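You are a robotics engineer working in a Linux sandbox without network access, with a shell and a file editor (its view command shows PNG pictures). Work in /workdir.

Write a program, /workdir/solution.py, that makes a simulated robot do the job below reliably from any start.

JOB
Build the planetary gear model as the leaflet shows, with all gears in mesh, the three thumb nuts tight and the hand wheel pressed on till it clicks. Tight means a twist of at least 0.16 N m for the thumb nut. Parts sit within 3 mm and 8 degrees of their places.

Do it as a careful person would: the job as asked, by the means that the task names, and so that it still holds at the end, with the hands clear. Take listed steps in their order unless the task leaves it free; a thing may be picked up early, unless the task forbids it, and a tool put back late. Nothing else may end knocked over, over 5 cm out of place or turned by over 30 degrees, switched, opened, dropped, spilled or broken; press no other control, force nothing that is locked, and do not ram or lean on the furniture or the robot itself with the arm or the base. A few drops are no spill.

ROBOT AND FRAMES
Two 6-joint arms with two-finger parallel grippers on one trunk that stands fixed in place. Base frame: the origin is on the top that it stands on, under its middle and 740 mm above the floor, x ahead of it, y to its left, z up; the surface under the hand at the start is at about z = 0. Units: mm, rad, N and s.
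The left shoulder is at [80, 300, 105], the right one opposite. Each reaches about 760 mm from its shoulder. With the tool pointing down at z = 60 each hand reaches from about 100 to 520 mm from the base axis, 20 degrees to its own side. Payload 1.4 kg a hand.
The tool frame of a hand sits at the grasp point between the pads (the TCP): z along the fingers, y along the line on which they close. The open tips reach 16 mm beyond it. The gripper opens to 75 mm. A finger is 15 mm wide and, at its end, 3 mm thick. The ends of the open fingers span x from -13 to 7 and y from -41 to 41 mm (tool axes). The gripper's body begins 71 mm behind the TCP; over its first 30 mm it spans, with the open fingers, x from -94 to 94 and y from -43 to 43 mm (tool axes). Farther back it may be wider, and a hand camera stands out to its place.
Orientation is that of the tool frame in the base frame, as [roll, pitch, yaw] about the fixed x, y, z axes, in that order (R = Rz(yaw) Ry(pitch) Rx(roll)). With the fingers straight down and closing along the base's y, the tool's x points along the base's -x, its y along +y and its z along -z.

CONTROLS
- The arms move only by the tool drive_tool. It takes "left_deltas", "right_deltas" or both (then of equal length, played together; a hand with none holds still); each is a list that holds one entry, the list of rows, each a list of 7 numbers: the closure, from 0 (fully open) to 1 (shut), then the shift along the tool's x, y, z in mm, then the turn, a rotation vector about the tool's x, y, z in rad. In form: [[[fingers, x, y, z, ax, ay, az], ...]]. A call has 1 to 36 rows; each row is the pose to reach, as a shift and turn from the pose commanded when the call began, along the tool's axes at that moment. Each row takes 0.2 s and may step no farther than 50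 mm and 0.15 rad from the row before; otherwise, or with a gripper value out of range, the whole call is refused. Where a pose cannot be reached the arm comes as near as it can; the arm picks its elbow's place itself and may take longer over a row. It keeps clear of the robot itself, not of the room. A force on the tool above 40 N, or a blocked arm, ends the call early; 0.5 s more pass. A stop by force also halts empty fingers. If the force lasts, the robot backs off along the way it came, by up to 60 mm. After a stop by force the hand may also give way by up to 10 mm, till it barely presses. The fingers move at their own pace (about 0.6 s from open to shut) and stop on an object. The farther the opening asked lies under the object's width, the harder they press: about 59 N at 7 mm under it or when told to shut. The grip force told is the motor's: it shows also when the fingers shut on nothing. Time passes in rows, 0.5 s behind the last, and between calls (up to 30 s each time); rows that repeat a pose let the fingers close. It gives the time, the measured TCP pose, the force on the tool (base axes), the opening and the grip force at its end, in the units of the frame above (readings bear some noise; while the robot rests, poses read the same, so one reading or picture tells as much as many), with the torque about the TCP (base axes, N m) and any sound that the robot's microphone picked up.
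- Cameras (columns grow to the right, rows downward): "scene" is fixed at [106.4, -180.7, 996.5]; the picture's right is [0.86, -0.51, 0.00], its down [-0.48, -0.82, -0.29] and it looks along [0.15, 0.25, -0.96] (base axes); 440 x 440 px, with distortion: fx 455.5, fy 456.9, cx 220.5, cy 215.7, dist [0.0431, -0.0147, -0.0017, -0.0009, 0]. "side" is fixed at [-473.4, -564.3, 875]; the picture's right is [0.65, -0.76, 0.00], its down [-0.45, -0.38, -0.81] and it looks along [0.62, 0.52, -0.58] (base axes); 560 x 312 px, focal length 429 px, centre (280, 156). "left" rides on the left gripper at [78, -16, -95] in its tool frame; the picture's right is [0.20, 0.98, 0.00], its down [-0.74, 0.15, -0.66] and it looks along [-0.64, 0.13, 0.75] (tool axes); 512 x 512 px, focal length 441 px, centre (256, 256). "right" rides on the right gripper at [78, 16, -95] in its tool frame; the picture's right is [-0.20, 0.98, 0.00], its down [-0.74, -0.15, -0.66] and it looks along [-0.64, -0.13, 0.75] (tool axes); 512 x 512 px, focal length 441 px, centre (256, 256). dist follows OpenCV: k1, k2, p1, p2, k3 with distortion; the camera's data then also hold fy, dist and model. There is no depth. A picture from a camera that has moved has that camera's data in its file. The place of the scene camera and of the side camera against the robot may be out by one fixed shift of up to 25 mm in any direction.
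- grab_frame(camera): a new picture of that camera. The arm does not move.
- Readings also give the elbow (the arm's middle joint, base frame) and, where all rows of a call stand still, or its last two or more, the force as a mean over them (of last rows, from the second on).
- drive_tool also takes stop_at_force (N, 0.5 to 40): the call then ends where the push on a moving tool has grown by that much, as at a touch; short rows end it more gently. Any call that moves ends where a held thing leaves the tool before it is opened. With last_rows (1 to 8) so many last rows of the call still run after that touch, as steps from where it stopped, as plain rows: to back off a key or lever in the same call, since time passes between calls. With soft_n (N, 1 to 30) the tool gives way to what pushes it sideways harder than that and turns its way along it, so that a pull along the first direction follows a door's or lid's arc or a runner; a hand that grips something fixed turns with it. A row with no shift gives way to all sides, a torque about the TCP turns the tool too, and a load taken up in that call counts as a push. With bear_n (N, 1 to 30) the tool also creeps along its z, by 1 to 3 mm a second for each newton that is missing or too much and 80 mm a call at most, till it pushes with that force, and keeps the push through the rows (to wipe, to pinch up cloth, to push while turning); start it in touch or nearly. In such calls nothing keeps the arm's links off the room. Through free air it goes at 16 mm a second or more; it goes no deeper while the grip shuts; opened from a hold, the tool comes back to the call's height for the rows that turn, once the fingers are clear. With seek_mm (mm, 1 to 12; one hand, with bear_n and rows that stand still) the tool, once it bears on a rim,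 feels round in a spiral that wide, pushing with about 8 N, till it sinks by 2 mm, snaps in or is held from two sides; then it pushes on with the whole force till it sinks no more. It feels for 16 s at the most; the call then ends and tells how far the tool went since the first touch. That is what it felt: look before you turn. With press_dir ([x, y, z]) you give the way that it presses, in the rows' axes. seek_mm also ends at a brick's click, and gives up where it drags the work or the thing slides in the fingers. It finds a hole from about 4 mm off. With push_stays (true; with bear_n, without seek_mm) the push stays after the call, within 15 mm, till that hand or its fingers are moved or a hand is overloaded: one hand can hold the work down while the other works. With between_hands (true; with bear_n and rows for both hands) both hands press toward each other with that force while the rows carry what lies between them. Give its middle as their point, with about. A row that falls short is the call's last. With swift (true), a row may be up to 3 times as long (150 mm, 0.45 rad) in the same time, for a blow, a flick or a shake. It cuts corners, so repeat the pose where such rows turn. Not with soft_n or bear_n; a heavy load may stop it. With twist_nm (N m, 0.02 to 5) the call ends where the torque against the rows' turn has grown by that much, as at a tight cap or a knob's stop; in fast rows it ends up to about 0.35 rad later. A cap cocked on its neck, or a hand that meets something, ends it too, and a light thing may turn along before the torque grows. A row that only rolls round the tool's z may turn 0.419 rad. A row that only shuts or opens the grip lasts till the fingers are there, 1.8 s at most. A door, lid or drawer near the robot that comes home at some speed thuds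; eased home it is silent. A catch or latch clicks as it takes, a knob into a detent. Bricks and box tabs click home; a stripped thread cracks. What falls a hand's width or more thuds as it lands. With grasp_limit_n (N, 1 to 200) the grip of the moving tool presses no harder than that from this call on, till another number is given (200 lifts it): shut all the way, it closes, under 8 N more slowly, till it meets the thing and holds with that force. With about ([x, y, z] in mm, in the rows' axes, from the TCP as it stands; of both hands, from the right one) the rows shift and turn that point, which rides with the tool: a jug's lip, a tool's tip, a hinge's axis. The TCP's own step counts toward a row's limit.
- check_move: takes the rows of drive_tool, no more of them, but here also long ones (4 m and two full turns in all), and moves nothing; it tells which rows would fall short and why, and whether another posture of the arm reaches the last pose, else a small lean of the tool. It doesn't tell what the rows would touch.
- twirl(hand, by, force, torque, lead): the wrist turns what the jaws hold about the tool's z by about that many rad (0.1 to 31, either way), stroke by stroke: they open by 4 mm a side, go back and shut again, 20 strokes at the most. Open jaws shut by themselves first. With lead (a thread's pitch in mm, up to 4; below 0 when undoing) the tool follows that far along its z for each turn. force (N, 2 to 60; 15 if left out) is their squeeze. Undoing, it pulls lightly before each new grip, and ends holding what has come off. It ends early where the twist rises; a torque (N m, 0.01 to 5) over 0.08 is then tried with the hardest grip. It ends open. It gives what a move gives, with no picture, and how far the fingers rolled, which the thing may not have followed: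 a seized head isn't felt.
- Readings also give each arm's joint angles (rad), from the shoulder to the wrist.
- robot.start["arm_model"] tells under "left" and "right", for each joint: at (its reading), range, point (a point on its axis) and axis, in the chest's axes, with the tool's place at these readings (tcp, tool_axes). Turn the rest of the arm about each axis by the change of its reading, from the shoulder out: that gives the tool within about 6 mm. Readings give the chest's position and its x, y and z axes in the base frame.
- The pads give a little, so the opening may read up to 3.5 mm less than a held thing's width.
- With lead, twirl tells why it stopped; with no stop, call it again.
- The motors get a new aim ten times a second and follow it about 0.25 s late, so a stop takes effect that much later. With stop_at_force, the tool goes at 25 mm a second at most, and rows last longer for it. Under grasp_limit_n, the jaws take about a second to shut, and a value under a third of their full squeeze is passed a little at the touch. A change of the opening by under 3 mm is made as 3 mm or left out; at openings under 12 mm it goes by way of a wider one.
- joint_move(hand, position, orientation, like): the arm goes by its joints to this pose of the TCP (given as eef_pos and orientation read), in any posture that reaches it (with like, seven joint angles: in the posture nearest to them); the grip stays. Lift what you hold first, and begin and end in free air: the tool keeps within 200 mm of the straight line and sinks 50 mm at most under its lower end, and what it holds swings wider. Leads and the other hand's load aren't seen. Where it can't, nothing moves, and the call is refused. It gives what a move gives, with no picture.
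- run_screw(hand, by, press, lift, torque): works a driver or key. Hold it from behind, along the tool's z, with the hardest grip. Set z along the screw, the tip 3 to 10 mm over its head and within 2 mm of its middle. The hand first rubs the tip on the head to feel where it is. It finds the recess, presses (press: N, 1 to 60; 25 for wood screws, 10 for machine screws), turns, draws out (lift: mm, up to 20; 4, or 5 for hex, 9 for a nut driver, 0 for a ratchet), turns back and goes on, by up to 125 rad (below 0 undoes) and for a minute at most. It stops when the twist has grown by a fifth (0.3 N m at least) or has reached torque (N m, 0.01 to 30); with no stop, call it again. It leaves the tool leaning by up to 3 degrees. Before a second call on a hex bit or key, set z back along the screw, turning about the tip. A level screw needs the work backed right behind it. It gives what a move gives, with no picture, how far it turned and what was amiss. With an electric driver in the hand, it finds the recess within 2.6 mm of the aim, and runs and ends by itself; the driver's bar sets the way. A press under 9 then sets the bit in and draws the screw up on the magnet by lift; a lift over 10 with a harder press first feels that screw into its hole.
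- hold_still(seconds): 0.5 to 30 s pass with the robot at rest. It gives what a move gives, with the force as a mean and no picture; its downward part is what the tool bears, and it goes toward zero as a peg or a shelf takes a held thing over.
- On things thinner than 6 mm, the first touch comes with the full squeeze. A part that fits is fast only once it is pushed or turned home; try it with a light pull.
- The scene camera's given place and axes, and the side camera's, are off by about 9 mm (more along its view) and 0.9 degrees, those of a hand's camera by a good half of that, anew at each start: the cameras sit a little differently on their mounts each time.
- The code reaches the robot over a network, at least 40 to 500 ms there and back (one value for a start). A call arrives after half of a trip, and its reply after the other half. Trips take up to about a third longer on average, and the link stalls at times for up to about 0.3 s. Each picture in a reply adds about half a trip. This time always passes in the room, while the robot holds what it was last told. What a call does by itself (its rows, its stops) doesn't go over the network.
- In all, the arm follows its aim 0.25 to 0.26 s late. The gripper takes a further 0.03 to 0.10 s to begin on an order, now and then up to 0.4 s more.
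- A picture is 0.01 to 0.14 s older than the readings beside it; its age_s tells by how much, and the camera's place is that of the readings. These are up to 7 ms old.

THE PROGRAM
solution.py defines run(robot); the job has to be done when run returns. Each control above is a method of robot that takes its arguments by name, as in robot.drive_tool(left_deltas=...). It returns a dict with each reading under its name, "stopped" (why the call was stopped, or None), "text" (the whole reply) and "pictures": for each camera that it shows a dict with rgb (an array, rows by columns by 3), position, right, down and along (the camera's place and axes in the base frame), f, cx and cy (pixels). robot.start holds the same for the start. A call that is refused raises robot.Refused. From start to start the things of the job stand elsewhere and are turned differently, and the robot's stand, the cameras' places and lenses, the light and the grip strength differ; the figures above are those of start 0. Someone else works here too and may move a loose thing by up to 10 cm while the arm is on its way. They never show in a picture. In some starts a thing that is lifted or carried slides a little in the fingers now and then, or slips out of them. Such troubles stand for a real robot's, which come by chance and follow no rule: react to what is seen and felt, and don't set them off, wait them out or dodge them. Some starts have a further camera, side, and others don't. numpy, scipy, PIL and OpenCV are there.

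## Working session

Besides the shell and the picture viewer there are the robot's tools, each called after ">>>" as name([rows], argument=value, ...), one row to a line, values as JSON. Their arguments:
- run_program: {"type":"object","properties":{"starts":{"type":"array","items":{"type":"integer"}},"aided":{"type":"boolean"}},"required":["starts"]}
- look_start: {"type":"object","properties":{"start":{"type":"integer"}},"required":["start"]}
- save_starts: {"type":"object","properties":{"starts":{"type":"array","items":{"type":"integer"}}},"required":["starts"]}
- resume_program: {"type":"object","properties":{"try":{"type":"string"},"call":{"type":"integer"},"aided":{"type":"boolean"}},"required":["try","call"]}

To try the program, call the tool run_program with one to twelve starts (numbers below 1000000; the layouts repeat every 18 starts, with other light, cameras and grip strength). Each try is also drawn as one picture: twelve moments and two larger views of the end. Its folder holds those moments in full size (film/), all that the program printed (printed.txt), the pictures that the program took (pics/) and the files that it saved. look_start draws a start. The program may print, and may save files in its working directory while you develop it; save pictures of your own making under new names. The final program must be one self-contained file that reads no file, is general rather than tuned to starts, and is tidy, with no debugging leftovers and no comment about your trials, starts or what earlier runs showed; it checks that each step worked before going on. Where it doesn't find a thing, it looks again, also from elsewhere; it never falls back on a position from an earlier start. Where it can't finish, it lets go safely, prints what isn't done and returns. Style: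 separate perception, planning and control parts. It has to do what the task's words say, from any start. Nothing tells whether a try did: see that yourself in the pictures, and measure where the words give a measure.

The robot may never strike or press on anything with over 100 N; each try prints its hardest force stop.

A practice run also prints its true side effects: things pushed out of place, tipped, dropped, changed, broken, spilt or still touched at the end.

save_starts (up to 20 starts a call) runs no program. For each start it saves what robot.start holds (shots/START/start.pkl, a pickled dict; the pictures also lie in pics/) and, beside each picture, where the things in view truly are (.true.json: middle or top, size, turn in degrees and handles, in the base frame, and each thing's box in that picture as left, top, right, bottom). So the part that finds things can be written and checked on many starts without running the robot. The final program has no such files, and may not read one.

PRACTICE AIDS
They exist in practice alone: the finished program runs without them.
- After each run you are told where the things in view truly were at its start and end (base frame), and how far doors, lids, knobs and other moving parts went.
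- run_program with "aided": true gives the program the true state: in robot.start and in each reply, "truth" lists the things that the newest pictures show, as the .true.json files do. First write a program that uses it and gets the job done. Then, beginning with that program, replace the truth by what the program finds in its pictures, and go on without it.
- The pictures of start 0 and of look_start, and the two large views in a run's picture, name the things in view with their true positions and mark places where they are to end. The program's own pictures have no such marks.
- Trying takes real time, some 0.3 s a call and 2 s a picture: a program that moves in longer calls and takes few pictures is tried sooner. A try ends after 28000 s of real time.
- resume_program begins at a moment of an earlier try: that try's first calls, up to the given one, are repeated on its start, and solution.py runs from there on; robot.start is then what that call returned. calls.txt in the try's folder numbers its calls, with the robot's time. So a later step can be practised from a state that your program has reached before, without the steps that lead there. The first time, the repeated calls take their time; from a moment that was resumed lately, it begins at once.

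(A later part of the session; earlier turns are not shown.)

>>> run_program(starts=[54,55,56,57,58,59,60,63])

```text
start 54: the program ran to its end; ended at 301 s after 239 calls; force stops 0; side effects: none; picture: runs/035_start54/film.png
truly, at the start (base frame, mm): slate gear base middle [330.0, 148.0, 38.0], turned -83.0 degrees; gear spacer middle [280.0, -5.0, 10.0], turned -90.0 degrees; gear spacer middle [280.0, -65.0, 10.0], turned -90.0 degrees; gear spacer middle [280.0, -125.0, 10.0], turned -90.0 degrees; gear spacer middle [280.0, -185.0, 10.0], turned -90.0 degrees; planet bearing middle [338.0, -5.0, 18.0], turned -90.0 degrees; planet gear middle [293.0, 529.0, 10.0], turned -148.0 degrees; pillar sleeve middle [396.0, -5.0, 15.0], turned -90.0 degrees; planet bearing middle [338.0, -65.0, 18.0], turned -90.0 degrees; planet gear middle [292.0, 421.0, 12.0], turned -90.0 degrees; pillar sleeve middle [396.0, -65.0, 15.0], turned -90.0 degrees; planet bearing middle [338.0, -125.0, 18.0], turned -90.0 degrees; planet gear middle [292.0, 349.0, 12.0], turned -90.0 degrees; pillar sleeve middle [396.0, -125.0, 15.0], turned -90.0 degrees; sun gear middle [220.0, 368.0, 26.0], turned -123.0 degrees; ring gear middle [420.0, 443.0, 16.0], turned -90.0 degrees
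truly, at the end (base frame, mm): slate gear base middle [330.0, 148.0, 38.0], turned -83.0 degrees; gear spacer middle [280.0, -65.0, 10.0], turned -90.0 degrees; gear spacer middle [280.0, -125.0, 10.0], turned -90.0 degrees; planet bearing middle [338.0, -5.0, 18.0], turned -90.0 degrees; planet gear middle [293.0, 529.0, 10.0], turned -148.0 degrees; pillar sleeve middle [396.0, -5.0, 15.0], turned -90.0 degrees; planet bearing middle [338.0, -65.0, 18.0], turned -90.0 degrees; planet gear middle [292.0, 421.0, 12.0], turned -90.0 degrees; pillar sleeve middle [396.0, -65.0, 15.0], turned -90.0 degrees; planet bearing middle [338.0, -125.0, 18.0], turned -90.0 degrees; planet gear middle [292.0, 349.0, 12.0], turned -90.0 degrees; sun gear middle [330.0, 148.0, 56.0], turned -143.0 degrees; ring gear middle [420.0, 443.0, 16.0], turned -90.0 degrees; gear bridge middle [425.0, 307.0, 23.0], turned -90.0 degrees; thumb nut middle [320.0, -236.0, 10.0], turned 155.0 degrees; thumb nut middle [511.0, -238.0, 7.0], turned 118.0 degrees
left: 0 [] troubles 0 t=301 cpu=82 real=509 mem=285

start 55: the program ran to its end; ended at 354 s after 220 calls; force stops 0; side effects: none; picture: runs/035_start55/film.png
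truly, at the start (base frame, mm): slate gear base middle [321.0, 35.0, 38.0], turned -86.0 degrees; gear spacer middle [280.0, -105.0, 10.0], turned -90.0 degrees; gear spacer middle [280.0, -165.0, 10.0], turned -90.0 degrees; gear spacer middle [280.0, -225.0, 10.0], turned -90.0 degrees; gear spacer middle [203.0, -327.0, 4.0], turned 108.0 degrees; planet bearing middle [338.0, -105.0, 18.0], turned -90.0 degrees; planet gear middle [292.0, 393.0, 12.0], turned -90.0 degrees; pillar sleeve middle [396.0, -105.0, 15.0], turned -90.0 degrees; planet bearing middle [338.0, -165.0, 18.0], turned -90.0 degrees; planet gear middle [292.0, 321.0, 12.0], turned -90.0 degrees; pillar sleeve middle [396.0, -165.0, 15.0], turned -90.0 degrees; planet bearing middle [338.0, -225.0, 18.0], turned -90.0 degrees; planet gear middle [341.0, 237.0, 12.0], turned 166.0 degrees; pillar sleeve middle [396.0, -225.0, 15.0], turned -90.0 degrees; sun gear middle [137.0, 191.0, 23.0], turned 41.0 degrees; ring gear middle [420.0, 343.0, 16.0], turned -90.0 degrees
truly, at the end (base frame, mm): slate gear base middle [321.0, 35.0, 38.0], turned -86.0 degrees; gear spacer middle [358.0, 37.0, 29.0], turned -101.0 degrees; gear spacer middle [280.0, -165.0, 10.0], turned -90.0 degrees; gear spacer middle [280.0, -225.0, 10.0], turned -90.0 degrees; gear spacer middle [203.0, -327.0, 4.0], turned 108.0 degrees; planet bearing middle [338.0, -105.0, 18.0], turned -90.0 degrees; pillar sleeve middle [358.0, 37.0, 49.0], turned -102.0 degrees; planet bearing middle [338.0, -165.0, 18.0], turned -90.0 degrees; planet gear middle [292.0, 321.0, 12.0], turned -90.0 degrees; pillar sleeve middle [407.0, -117.0, 13.0], turned -145.0 degrees; planet bearing middle [358.0, 38.0, 36.0], turned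 -41.0 degrees; planet gear middle [341.0, 237.0, 12.0], turned 166.0 degrees; pillar sleeve middle [425.0, -142.0, 13.0], turned -75.0 degrees; sun gear middle [137.0, 191.0, 23.0], turned 41.0 degrees; ring gear middle [420.0, 343.0, 16.0], turned -90.0 degrees; gear bridge middle [425.0, 207.0, 23.0], turned -90.0 degrees
left: 0 [] troubles 2 t=354 cpu=79 real=579 mem=243

start 56: the program ran to its end; ended at 153 s after 104 calls; force stops 0; side effects: none; picture: runs/035_start56/film.png
truly, at the start (base frame, mm): slate gear base middle [333.0, 55.0, 38.0], turned -89.0 degrees; gear spacer middle [280.0, -105.0, 10.0], turned -90.0 degrees; gear spacer middle [280.0, -165.0, 10.0], turned -90.0 degrees; gear spacer middle [280.0, -225.0, 10.0], turned -90.0 degrees; gear spacer middle [194.0, -216.0, 4.0], turned 109.0 degrees; planet bearing middle [338.0, -105.0, 18.0], turned -90.0 degrees; planet gear middle [292.0, 393.0, 12.0], turned -90.0 degrees; pillar sleeve middle [347.0, -371.0, 9.0], turned 65.0 degrees; planet bearing middle [338.0, -165.0, 18.0], turned -90.0 degrees; planet gear middle [292.0, 321.0, 12.0], turned -90.0 degrees; pillar sleeve middle [396.0, -165.0, 15.0], turned -90.0 degrees; planet bearing middle [338.0, -225.0, 18.0], turned -90.0 degrees; planet gear middle [361.0, 232.0, 12.0], turned 88.0 degrees; pillar sleeve middle [396.0, -225.0, 15.0], turned -90.0 degrees; sun gear middle [163.0, 220.0, 23.0], turned -45.0 degrees; ring gear middle [423.0, 374.0, 16.0], turned 125.0 degrees
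truly, at the end (base frame, mm): slate gear base middle [333.0, 55.0, 38.0], turned -89.0 degrees; gear spacer middle [280.0, -105.0, 10.0], turned -90.0 degrees; gear spacer middle [280.0, -165.0, 10.0], turned -90.0 degrees; gear spacer middle [280.0, -225.0, 10.0], turned -90.0 degrees; gear spacer middle [194.0, -216.0, 4.0], turned 109.0 degrees; planet bearing middle [338.0, -105.0, 18.0], turned -90.0 degrees; planet gear middle [292.0, 393.0, 12.0], turned -90.0 degrees; pillar sleeve middle [347.0, -371.0, 9.0], turned 65.0 degrees; planet bearing middle [338.0, -165.0, 18.0], turned -90.0 degrees; planet gear middle [292.0, 321.0, 12.0], turned -90.0 degrees; pillar sleeve middle [396.0, -165.0, 15.0], turned -90.0 degrees; planet bearing middle [338.0, -225.0, 18.0], turned -90.0 degrees; planet gear middle [361.0, 232.0, 12.0], turned 88.0 degrees; pillar sleeve middle [396.0, -225.0, 15.0], turned -90.0 degrees; sun gear middle [163.0, 220.0, 23.0], turned -45.0 degrees; ring gear middle [423.0, 374.0, 16.0], turned 125.0 degrees
left: 20 ['spacer on the centre pin'] troubles 0 t=152 cpu=10 real=145 mem=231

start 57: the program ran to its end; ended at 370 s after 225 calls; force stops 0; side effects: none; picture: runs/035_start57/film.png
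truly, at the start (base frame, mm): slate gear base middle [315.0, 44.0, 38.0], turned -80.0 degrees; gear spacer middle [280.0, -105.0, 10.0], turned -90.0 degrees; gear spacer middle [280.0, -165.0, 10.0], turned -90.0 degrees; gear spacer middle [280.0, -225.0, 10.0], turned -90.0 degrees; gear spacer middle [255.0, -327.0, 10.0], turned -40.0 degrees; planet bearing middle [338.0, -105.0, 18.0], turned -90.0 degrees; planet gear middle [292.0, 393.0, 12.0], turned -90.0 degrees; pillar sleeve middle [396.0, -105.0, 15.0], turned -90.0 degrees; planet bearing middle [338.0, -165.0, 18.0], turned -90.0 degrees; planet gear middle [292.0, 321.0, 12.0], turned -90.0 degrees; pillar sleeve middle [396.0, -165.0, 15.0], turned -90.0 degrees; planet bearing middle [338.0, -225.0, 18.0], turned -90.0 degrees; planet gear middle [369.0, 234.0, 12.0], turned -106.0 degrees; pillar sleeve middle [396.0, -225.0, 15.0], turned -90.0 degrees; sun gear middle [197.0, 223.0, 23.0], turned 90.0 degrees; ring gear middle [420.0, 343.0, 16.0], turned -90.0 degrees
truly, at the end (base frame, mm): slate gear base middle [315.0, 44.0, 38.0], turned -80.0 degrees; gear spacer middle [307.0, -49.0, 4.0], turned -69.0 degrees; gear spacer middle [350.0, 51.0, 29.0], turned -65.0 degrees; gear spacer middle [280.0, -225.0, 10.0], turned -90.0 degrees; gear spacer middle [255.0, -327.0, 10.0], turned -40.0 degrees; planet bearing middle [350.0, 51.0, 36.0], turned -95.0 degrees; planet gear middle [292.0, 393.0, 12.0], turned -90.0 degrees; pillar sleeve middle [396.0, -105.0, 15.0], turned -90.0 degrees; planet bearing middle [358.0, -115.0, 10.0], turned -78.0 degrees; planet gear middle [292.0, 321.0, 12.0], turned -90.0 degrees; pillar sleeve middle [396.0, -165.0, 15.0], turned -90.0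 degrees; planet bearing middle [338.0, -225.0, 18.0], turned -85.0 degrees; planet gear middle [369.0, 234.0, 12.0], turned -106.0 degrees; pillar sleeve middle [396.0, -225.0, 15.0], turned -90.0 degrees; sun gear middle [197.0, 223.0, 23.0], turned 90.0 degrees; ring gear middle [420.0, 343.0, 16.0], turned -90.0 degrees
left: 0 [] troubles 3 t=370 cpu=77 real=551 mem=268

start 58: the program ran to its end; ended at 1232 s after 593 calls; force stops 0; side effects: none; picture: runs/035_start58/film.png
truly, at the start (base frame, mm): slate gear base middle [314.0, 42.0, 38.0], turned -85.0 degrees; gear spacer middle [369.0, -339.0, 4.0], turned -24.0 degrees; gear spacer middle [280.0, -165.0, 10.0], turned -90.0 degrees; gear spacer middle [280.0, -225.0, 10.0], turned -90.0 degrees; gear spacer middle [283.0, -341.0, 4.0], turned -131.0 degrees; planet bearing middle [338.0, -105.0, 18.0], turned -90.0 degrees; planet gear middle [292.0, 393.0, 12.0], turned -90.0 degrees; pillar sleeve middle [396.0, -105.0, 15.0], turned -90.0 degrees; planet bearing middle [338.0, -165.0, 18.0], turned -90.0 degrees; planet gear middle [292.0, 321.0, 12.0], turned -90.0 degrees; pillar sleeve middle [396.0, -165.0, 15.0], turned -90.0 degrees; planet bearing middle [338.0, -225.0, 18.0], turned -90.0 degrees; planet gear middle [292.0, 249.0, 12.0], turned -90.0 degrees; pillar sleeve middle [396.0, -225.0, 15.0], turned -90.0 degrees; sun gear middle [156.0, 243.0, 23.0], turned 20.0 degrees; ring gear middle [420.0, 343.0, 16.0], turned -90.0 degrees
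truly, at the end (base frame, mm): slate gear base middle [314.0, 42.0, 38.0], turned -85.0 degrees; gear spacer middle [369.0, -339.0, 4.0], turned -24.0 degrees; gear spacer middle [280.0, -165.0, 10.0], turned -90.0 degrees; gear spacer middle [280.0, -225.0, 10.0], turned -90.0 degrees; gear spacer middle [283.0, -341.0, 4.0], turned -131.0 degrees; planet bearing middle [338.0, -105.0, 18.0], turned -90.0 degrees; planet gear middle [292.0, 393.0, 12.0], turned -90.0 degrees; pillar sleeve middle [396.0, -105.0, 15.0], turned -90.0 degrees; planet bearing middle [338.0, -165.0, 18.0], turned -90.0 degrees; planet gear middle [292.0, 321.0, 12.0], turned -90.0 degrees; planet bearing middle [338.0, -225.0, 18.0], turned -90.0 degrees; planet gear middle [292.0, 249.0, 12.0], turned -90.0 degrees; pillar sleeve middle [396.0, -225.0, 15.0], turned -90.0 degrees; sun gear middle [156.0, 243.0, 23.0], turned 20.0 degrees; ring gear middle [420.0, 343.0, 16.0], turned -90.0 degrees; gear bridge middle [425.0, 207.0, 23.0], turned -90.0 degrees
left: 3 ['thumb nut on post 1'] troubles 4 t=1232 cpu=189 real=1329 mem=239

start 59: the program ran to its end; ended at 689 s after 439 calls; force stops 0; side effects: none; picture: runs/035_start59/film.png
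truly, at the start (base frame, mm): slate gear base middle [324.0, 37.0, 38.0], turned -90.0 degrees; gear spacer middle [280.0, -105.0, 10.0], turned -90.0 degrees; gear spacer middle [280.0, -165.0, 10.0], turned -90.0 degrees; gear spacer middle [280.0, -225.0, 10.0], turned -90.0 degrees; gear spacer middle [280.0, -285.0, 10.0], turned -90.0 degrees; planet bearing middle [338.0, -105.0, 18.0], turned -90.0 degrees; planet gear middle [292.0, 393.0, 12.0], turned -90.0 degrees; pillar sleeve middle [396.0, -105.0, 15.0], turned -90.0 degrees; planet bearing middle [338.0, -165.0, 18.0], turned -90.0 degrees; planet gear middle [292.0, 321.0, 12.0], turned -90.0 degrees; pillar sleeve middle [396.0, -165.0, 15.0], turned -90.0 degrees; planet bearing middle [338.0, -225.0, 18.0], turned -90.0 degrees; planet gear middle [292.0, 249.0, 12.0], turned -90.0 degrees; pillar sleeve middle [396.0, -225.0, 15.0], turned -90.0 degrees; sun gear middle [151.0, 302.0, 23.0], turned 6.0 degrees; ring gear middle [420.0, 343.0, 16.0], turned -90.0 degrees
truly, at the end (base frame, mm): slate gear base middle [324.0, 37.0, 38.0], turned -90.0 degrees; gear spacer middle [324.0, 37.0, 29.0], turned -91.0 degrees; gear spacer middle [280.0, -165.0, 10.0], turned -90.0 degrees; gear spacer middle [280.0, -225.0, 10.0], turned -90.0 degrees; gear spacer middle [280.0, -285.0, 10.0], turned -90.0 degrees; planet bearing middle [338.0, -105.0, 18.0], turned -90.0 degrees; planet gear middle [292.0, 393.0, 12.0], turned -90.0 degrees; pillar sleeve middle [396.0, -105.0, 15.0], turned -90.0 degrees; planet bearing middle [338.0, -165.0, 18.0], turned -90.0 degrees; planet gear middle [292.0, 321.0, 12.0], turned -90.0 degrees; pillar sleeve middle [396.0, -165.0, 15.0], turned -90.0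 degrees; planet bearing middle [338.0, -225.0, 18.0], turned -90.0 degrees; planet gear middle [292.0, 249.0, 12.0], turned -90.0 degrees; pillar sleeve middle [396.0, -225.0, 15.0], turned -90.0 degrees; sun gear middle [323.0, 37.0, 56.0], turned 0.0 degrees; ring gear middle [420.0, 343.0, 16.0], turned -90.0 degrees
left: 0 [] troubles 3 t=689 cpu=105 real=906 mem=335

start 60: the program ran to its end; ended at 416 s after 239 calls; force stops 0; side effects: none; picture: runs/035_start60/film.png
truly, at the start (base frame, mm): slate gear base middle [320.0, 42.0, 38.0], turned -91.0 degrees; gear spacer middle [280.0, -105.0, 10.0], turned -90.0 degrees; gear spacer middle [280.0, -165.0, 10.0], turned -90.0 degrees; gear spacer middle [280.0, -225.0, 10.0], turned -90.0 degrees; gear spacer middle [205.0, -337.0, 4.0], turned -47.0 degrees; planet bearing middle [338.0, -105.0, 18.0], turned -90.0 degrees; planet gear middle [292.0, 393.0, 12.0], turned -90.0 degrees; pillar sleeve middle [396.0, -105.0, 15.0], turned -90.0 degrees; planet bearing middle [338.0, -165.0, 18.0], turned -90.0 degrees; planet gear middle [292.0, 321.0, 12.0], turned -90.0 degrees; pillar sleeve middle [396.0, -165.0, 15.0], turned -90.0 degrees; planet bearing middle [338.0, -225.0, 18.0], turned -90.0 degrees; planet gear middle [292.0, 249.0, 12.0], turned -90.0 degrees; pillar sleeve middle [396.0, -225.0, 15.0], turned -90.0 degrees; sun gear middle [197.0, 293.0, 23.0], turned -19.0 degrees; ring gear middle [420.0, 343.0, 16.0], turned -90.0 degrees
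truly, at the end (base frame, mm): slate gear base middle [320.0, 42.0, 38.0], turned -91.0 degrees; gear spacer middle [356.0, 41.0, 29.0], turned -75.0 degrees; gear spacer middle [280.0, -165.0, 10.0], turned -90.0 degrees; gear spacer middle [280.0, -225.0, 10.0], turned -90.0 degrees; gear spacer middle [205.0, -337.0, 4.0], turned -47.0 degrees; planet bearing middle [338.0, -105.0, 18.0], turned -90.0 degrees; planet gear middle [356.0, 42.0, 39.0], turned -31.0 degrees; pillar sleeve middle [396.0, -105.0, 15.0], turned -90.0 degrees; planet bearing middle [356.0, 41.0, 36.0], turned -60.0 degrees; planet gear middle [292.0, 321.0, 12.0], turned -90.0 degrees; pillar sleeve middle [396.0, -165.0, 15.0], turned -90.0 degrees; planet bearing middle [338.0, -225.0, 18.0], turned -90.0 degrees; planet gear middle [315.0, 174.0, 12.0], turned -55.0 degrees; pillar sleeve middle [396.0, -225.0, 15.0], turned -90.0 degrees; sun gear middle [197.0, 293.0, 23.0], turned -19.0 degrees; ring gear middle [420.0, 343.0, 16.0], turned -90.0 degrees
left: 0 [] troubles 1 t=416 cpu=73 real=622 mem=298

start 63: the program ran to its end; ended at 384 s after 311 calls; force stops 0; side effects: none; picture: runs/035_start63/film.png
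truly, at the start (base frame, mm): slate gear base middle [330.0, 145.0, 38.0], turned -89.0 degrees; gear spacer middle [280.0, -5.0, 10.0], turned -90.0 degrees; gear spacer middle [280.0, -65.0, 10.0], turned -90.0 degrees; gear spacer middle [280.0, -125.0, 10.0], turned -90.0 degrees; gear spacer middle [171.0, -177.0, 4.0], turned -13.0 degrees; planet bearing middle [338.0, -5.0, 18.0], turned -90.0 degrees; planet gear middle [296.0, 493.0, 12.0], turned -90.0 degrees; pillar sleeve middle [396.0, -5.0, 15.0], turned -90.0 degrees; planet bearing middle [338.0, -65.0, 18.0], turned -90.0 degrees; planet gear middle [370.0, 336.0, 12.0], turned -123.0 degrees; pillar sleeve middle [396.0, -65.0, 15.0], turned -90.0 degrees; planet bearing middle [338.0, -125.0, 18.0], turned -90.0 degrees; planet gear middle [295.0, 349.0, 12.0], turned -90.0 degrees; pillar sleeve middle [396.0, -125.0, 15.0], turned -90.0 degrees; sun gear middle [184.0, 424.0, 23.0], turned -34.0 degrees; ring gear middle [424.0, 442.0, 16.0], turned -90.0 degrees
truly, at the end (base frame, mm): slate gear base middle [330.0, 145.0, 38.0], turned -89.0 degrees; gear spacer middle [280.0, -5.0, 10.0], turned -90.0 degrees; planet bearing middle [338.0, -5.0, 18.0], turned -90.0 degrees; planet gear middle [296.0, 493.0, 12.0], turned -90.0 degrees; pillar sleeve middle [396.0, -5.0, 15.0], turned -90.0 degrees; planet bearing middle [338.0, -65.0, 18.0], turned -90.0 degrees; planet gear middle [370.0, 336.0, 12.0], turned -123.0 degrees; pillar sleeve middle [396.0, -65.0, 15.0], turned -90.0 degrees; planet bearing middle [338.0, -125.0, 18.0], turned -90.0 degrees; planet gear middle [295.0, 349.0, 12.0], turned -90.0 degrees; sun gear middle [184.0, 424.0, 23.0], turned -34.0 degrees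; ring gear middle [424.0, 442.0, 16.0], turned -90.0 degrees; gear bridge middle [428.0, 306.0, 23.0], turned -90.0 degrees; thumb nut middle [456.0, -5.0, 13.0], turned -90.0 degrees; thumb nut middle [366.0, 145.0, 79.0], turned -88.0 degrees; thumb nut middle [254.0, 31.0, 13.0], turned -161.0 degrees
left: 0 [] troubles 1 t=384 cpu=73 real=527 mem=265
```

```bash
cd /workdir; ls; wc -l src/*; cat exp.py; cat hooks.py
```

```text
__pycache__
an1.py
an2.py
base0.py
build.py
c1.py
chk.pkl
chk2.pkl
conv.py
core.py
crop.py
d1.py
d2.py
d3.py
det.pkl
dev.py
devlib.py
dv.py
ed.py
err0.py
exp.py
fing.pkl
fing0.py
fing1.py
fit1.py
geo0.py
geo1.py
hooks.py
kin0.py
lint.py
m1.py
m2.py
mont.py
mot.pkl
o.txt
o1.py
o2.py
o3.py
o4.py
o5.py
obs.pkl
off.py
old
ov.py
ovc.py
p1.pkl
pics
resume.txt
runs
sc1.py
shots
solution.py
src
start0
sv.py
t1.py
t2.py
t3.py
t4.py
t5.py
t6.py
t7.py
t8.py
t9.py
tri.py
truth.py
view
vis0.py
    14 src/00_head.py
   156 src/10_geometry.py
   306 src/20_shapes.py
   428 src/30_vision.py
   221 src/40_map.py
   284 src/45_scene.py
   317 src/50_plan.py
   246 src/60_hand.py
   141 src/70_survey.py
   386 src/80_job.py
  2499 total
from dev import *
import hooks,dev
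def only(job,*keep):
    job.steps[:]=[s for s in job.steps if any(k in s.name for k in keep)]
def drops(*shapes):
    """practice the recovery: open the fingers once in mid-carry"""
    todo=list(shapes); f=Hand.drive
    def drive(h,rows,**o):
        if h.load and h.load.shape in todo and not o and traceback.extract_stack()[-3].name=='travel':
            todo.remove(h.load.shape); k=max(2,len(rows)//2); log('DROP',h.load.shape.name)
            R=[[h.closure if i<k-1 else 1-min(75,h.opening+14)/75,*map(float,r)] for i,r in enumerate(rows[:k+1])]; R+=[[1.0,*R[-1][1:]]]*4
            r=h.robot.drive_tool(**{h.side+'_deltas':[R]}); return r
        return f(h,rows,**o)
    Hand.drive=drive
def topple(job,shape):
    P=job.planner; o=[]
    for t in (t for t in job.scene.parts if t.shape is shape):
        P.refresh(t); o+=[(*p,h,t) for h in job.hands for p in itertools.islice(P.picks(h,t,.6,[]),1)]
    _,g,h,t=min(o,key=lambda x:x[0]); job.fitter.take(Plan(h,g,t.pose,0),t)
    for x in [x for x in job.scene.parts if x.shape is shape]: job.scene.discard(x)
    T=shape.centred(tool_axes(.5,-.62)@g[:3,:3].T,P.spare_place(shape,h)[:3,3]); T=shift(z=-min(shape.lowest(T),P.headroom(T@g,30,0)-2.5))@T
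    job.fitter.set_down(Plan(h,g,T,0,True))
def run(job,start):
    try:
        job.scout.survey()
        Job.PATIENCE=3
        Fitter.tighten=lambda *a:None
        p1=('spacer on post 1','bearing on post 1')
        if start==54: only(job,'centre','sun','wheel')
        if start==55: only(job,*p1,'sleeve on post 1'); drops(SLEEVE,SLEEVE)
        if start==56: only(job,*p1,'sleeve on post 1'); topple(job,SLEEVE)
        if start==57: only(job,*p1); drops(SPACER,BEARING)
        if start==58: only(job,'nut'); drops(NUT,NUT,NUT)
        if start==59: only(job,'centre','sun','wheel'); drops(SUN,WHEEL)
        if start==60: only(job,*p1,'planet gear on post 1'); drops(PLANET)
        if start==63: only(job,'nut on post 1'); topple(job,NUT)
        job.build()
    except job.errors as e: log('STOPPED',repr(e)); traceback.print_exc(file=sys.stdout)
    job.stand_back()
import dev,resource,contextlib
from dev import *
def a_look(v,scout,hand,parts=None):
    it=[(t.shape,f.pose,(0,255,0)) for t,f in v.fits.items()]
    if not hand.load: overlay(v,it,'look')
    b=scout.scene.base
    if STAGE: log('look',hand.side,'jit',tw(from_twist(v.jitter)),'BASE %.2f'%b.scores.get(v.number,-1),' '.join('%s:%.2f'%(t.shape.name[:4],t.scores[v.number]) for t in scout.scene.parts if v.number in t.scores))
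wrapm(Scout,'look',after=a_look)
def a_held(f,scene,v,load):
    overlay(v,[(t.shape,g.pose,(0,255,0)) for t,g in v.fits.items()]+[(load.shape,f.pose,(255,0,255))],'held')
    log(' held %.2f seen %.2f'%(f.score,f.seen),tw(inverse(load.expected)@load.pose),'part in base',tw(inverse(scene.base.pose)@v.tool@load.pose))
wrapm(Scene,'fit_held',after=a_held)
def a_mounted(r,scene,v,shape,seat,*a,**k):
    if k.get('lift')==1.5 and k.get('turn'): return
    log(' mounted',shape.name,'%.2f seen %.2f'%(r[1].score,r[1].seen),tw(inverse(seat)@r[0]),'z %.2f'%r[0][2,3],'yaw %.1f'%np.degrees(wrap(yaw_of(r[0]),shape.period or 7)))
    if shape is NUT: overlay(v,[(t.shape,g.pose,(0,255,0)) for t,g in v.fits.items()]+[(shape,r[1].pose,(255,0,255))],'on_nut')
wrapm(Scene,'fit_mounted',after=a_mounted)
def a_pin(T,scene,v,shape,seat,top):
    f=scene.fit_mounted(v,shape,seat if T is None else T,turn=0.15,lift=1.5)[1]
    log(' ONPIN',shape.name,None if T is None else 'z %.2f (seat %.0f)'%(T[2,3],seat[2,3]),'%.2f seen %.2f'%(f.score,f.seen))
    overlay(v,[(t.shape,g.pose,(0,255,0)) for t,g in v.fits.items()]+[(shape,f.pose,(255,0,255))],'on_'+shape.name[:3])
wrapm(Scene,'find_on_pin',after=a_pin)
wrapm(Scene,'refind_base',after=lambda r,s,v,*a,**k:log('REFIND',r,k,tw(s.base.pose)))
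def save(job):
    for v in job.scene.map.views: v.picture.forget()
    dump(job,'state_%d.gz'%dev.R.n)
def usage(): u=resource.getrusage(resource.RUSAGE_SELF); return 't=%.0f cpu=%.0f real=%.0f mem=%d'%(dev.R.t,u.ru_utime+u.ru_stime,time.time()-T0,u.ru_maxrss/1024)
def b_advance(job,step): save(job); log('=====',step.name,'' if step.placed is None else 'placed z %.2f'%step.placed[2,3],usage())
wrapm(Job,'advance',before=b_advance)
def parts(s): return [where(t) for t in sorted(s.parts,key=lambda t:t.shape.name)]
def b_recover(job,step,place): save(job); log('##### recover',step.name,place,usage())
wrapm(Job,'recover',before=b_recover,after=lambda r,job,*a:log('##### recovered',*parts(job.scene)))
def a_survey(r,s):
    global STAGE; STAGE=1
    log('base',tw(s.scene.base.pose),'bench',s.scene.room.bench[:3,3]-s.scene.base.position,s.scene.room.doubt,'lacking',[x.name for x in s.lacking()],*parts(s.scene))
wrapm(Scout,'survey',after=a_survey)
wrapm(Scout,'search',before=lambda s,*a:log('search',a,[x.name for x in s.lacking()]))
wrapm(Scout,'confirm',before=lambda s,t:t and log('confirm',*map(where,t)),after=lambda r,s,t:t and log('  ->',*[where(p) for p in s.scene.parts if any(norm(p.position-q.position)<30 for q in t)]))
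def b_take(f,plan,thing): log('take',plan.hand.side,where(thing),'cost %.1f'%plan.cost,'RELAY %s'%plan.goal[:3,3] if plan.relay else '','tilt %.2f'%tilt_of(thing.pose@plan.grasp@pose(POINTING_DOWN)))
wrapm(Fitter,'take',before=b_take)
wrapm(Fitter,'set_down',before=lambda f,p:log('set_down',p.goal[:3,3],p.cost))
wrapm(Fitter,'turn_nut',after=lambda r,f,h,s,a,**k:log('  turn %.2f of %.2f'%(r,a[-1]),list(k),state(h),'z %.2f'%s.placed[2,3],'t=%.0f'%dev.R.t))
wrapm(Fitter,'snug',after=lambda r,*a:log('  SNUG',r,a[3:]))
def inbase(h): return [tw(inverse(JOB.scene.base.pose)@h.tool@h.load.pose)] if h.load else []
wrapm(Hand,'move',after=lambda r,h,*g,**k:log('  move',(h.tool[:3,3]-g[-1][:3,3]).round(1),'F',h.force,*inbase(h)))
wrapm(Hand,'press',after=lambda r,h,f,t:log('  press %d %.1fs'%(f,t),state(h),*inbase(h)))
wrapm(Hand,'grip',after=lambda r,h,o,**k:log('  grip %.1f'%o,k or '',state(h)))
_init=Trouble.__init__
def t_init(s,*a): _init(s,*a); log('TROUBLE',a,'<-',' '.join(f.name for f in traceback.extract_stack()[:-1] if f.filename.endswith('core.py')))
Trouble.__init__=t_init
STAGE=0; T0=time.time()
def run(robot):
    global JOB,STAGE
    import exp
    out=sys.stdout
    with open('log.txt','w') as f, contextlib.redirect_stdout(f):
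        JOB=begin(robot); STAGE=bool(JOB.scene.base)
        try: exp.run(JOB,int(os.getcwd().split('start')[-1].split('/')[0]))
        except Exception:
            traceback.print_exc(file=sys.stdout); print(traceback.format_exc()[-500:],file=out)
            for h in JOB.hands:
                with contextlib.suppress(Exception): h.frame()
        log('END',usage()); save(JOB)
    print('left:',len(JOB.steps),[s.name for s in JOB.steps[:1]],'troubles',sum(s.troubles for s in JOB.done+JOB.steps),usage())
```

```bash
cd /workdir; ls runs | tail -20; ls runs/035_start56; cat runs/035_start56/log.txt | tail -60
```

```text
026_start5
027_start5
028_start5
029_start5
030_start5
031_start5
032_start5
033_start5
034_start36
034_start43
034_start44
034_start50
035_start54
035_start55
035_start56
035_start57
035_start58
035_start59
035_start60
035_start63
calls.txt
film
film.png
log.txt
ov
pics
printed.txt
solution.py
state_104.gz
[99] !! drive_tool None ['right hand out of reach, approached as far as the arm can']
[99] TEXT drive_tool ["right hand out of reach, approached as far as the arm can: row 1 (row 1: the arm would meet the robot's body; short by 12.0 mm and 0.035 rad)"] ['stopped', 'text', 'time', 'right hand out of reach, approached as far as the arm can', "right joints allow a turn about the tool's z of", 'pictures']
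[100] !! drive_tool None ['right hand out of reach, approached as far as the arm can']
[101] !! drive_tool None ['right hand out of reach, approached as far as the arm can']
[101] TROUBLE ('the right hand was stopped on its way: out of reach',) <- survey visit travel
[101] STOPPED Trouble('the right hand was stopped on its way: out of reach')
Traceback (most recent call last):
  File "/workdir/exp.py", line 25, in run
    job.scout.survey()
    ~~~~~~~~~~~~~~~~^^
  File "/workdir/dev.py", line 46, in g
    r=f(*a,**k)
  File "/workdir/core.py", line 2059, in survey
    self.visit(hand, hand.post(reach, angle))
    ~~~~~~~~~~^^^^^^^^^^^^^^^^^^^^^^^^^^^^^^^
  File "/workdir/core.py", line 2028, in visit
    hand.travel(T)
    ~~~~~~~~~~~^^^
  File "/workdir/core.py", line 1920, in travel
    raise Trouble(f"the {self.side} hand was stopped on its way: {self.stopped or 'out of reach'}")
core.Trouble: the right hand was stopped on its way: out of reach
[104] END t=152 cpu=9 real=143 mem=231
```

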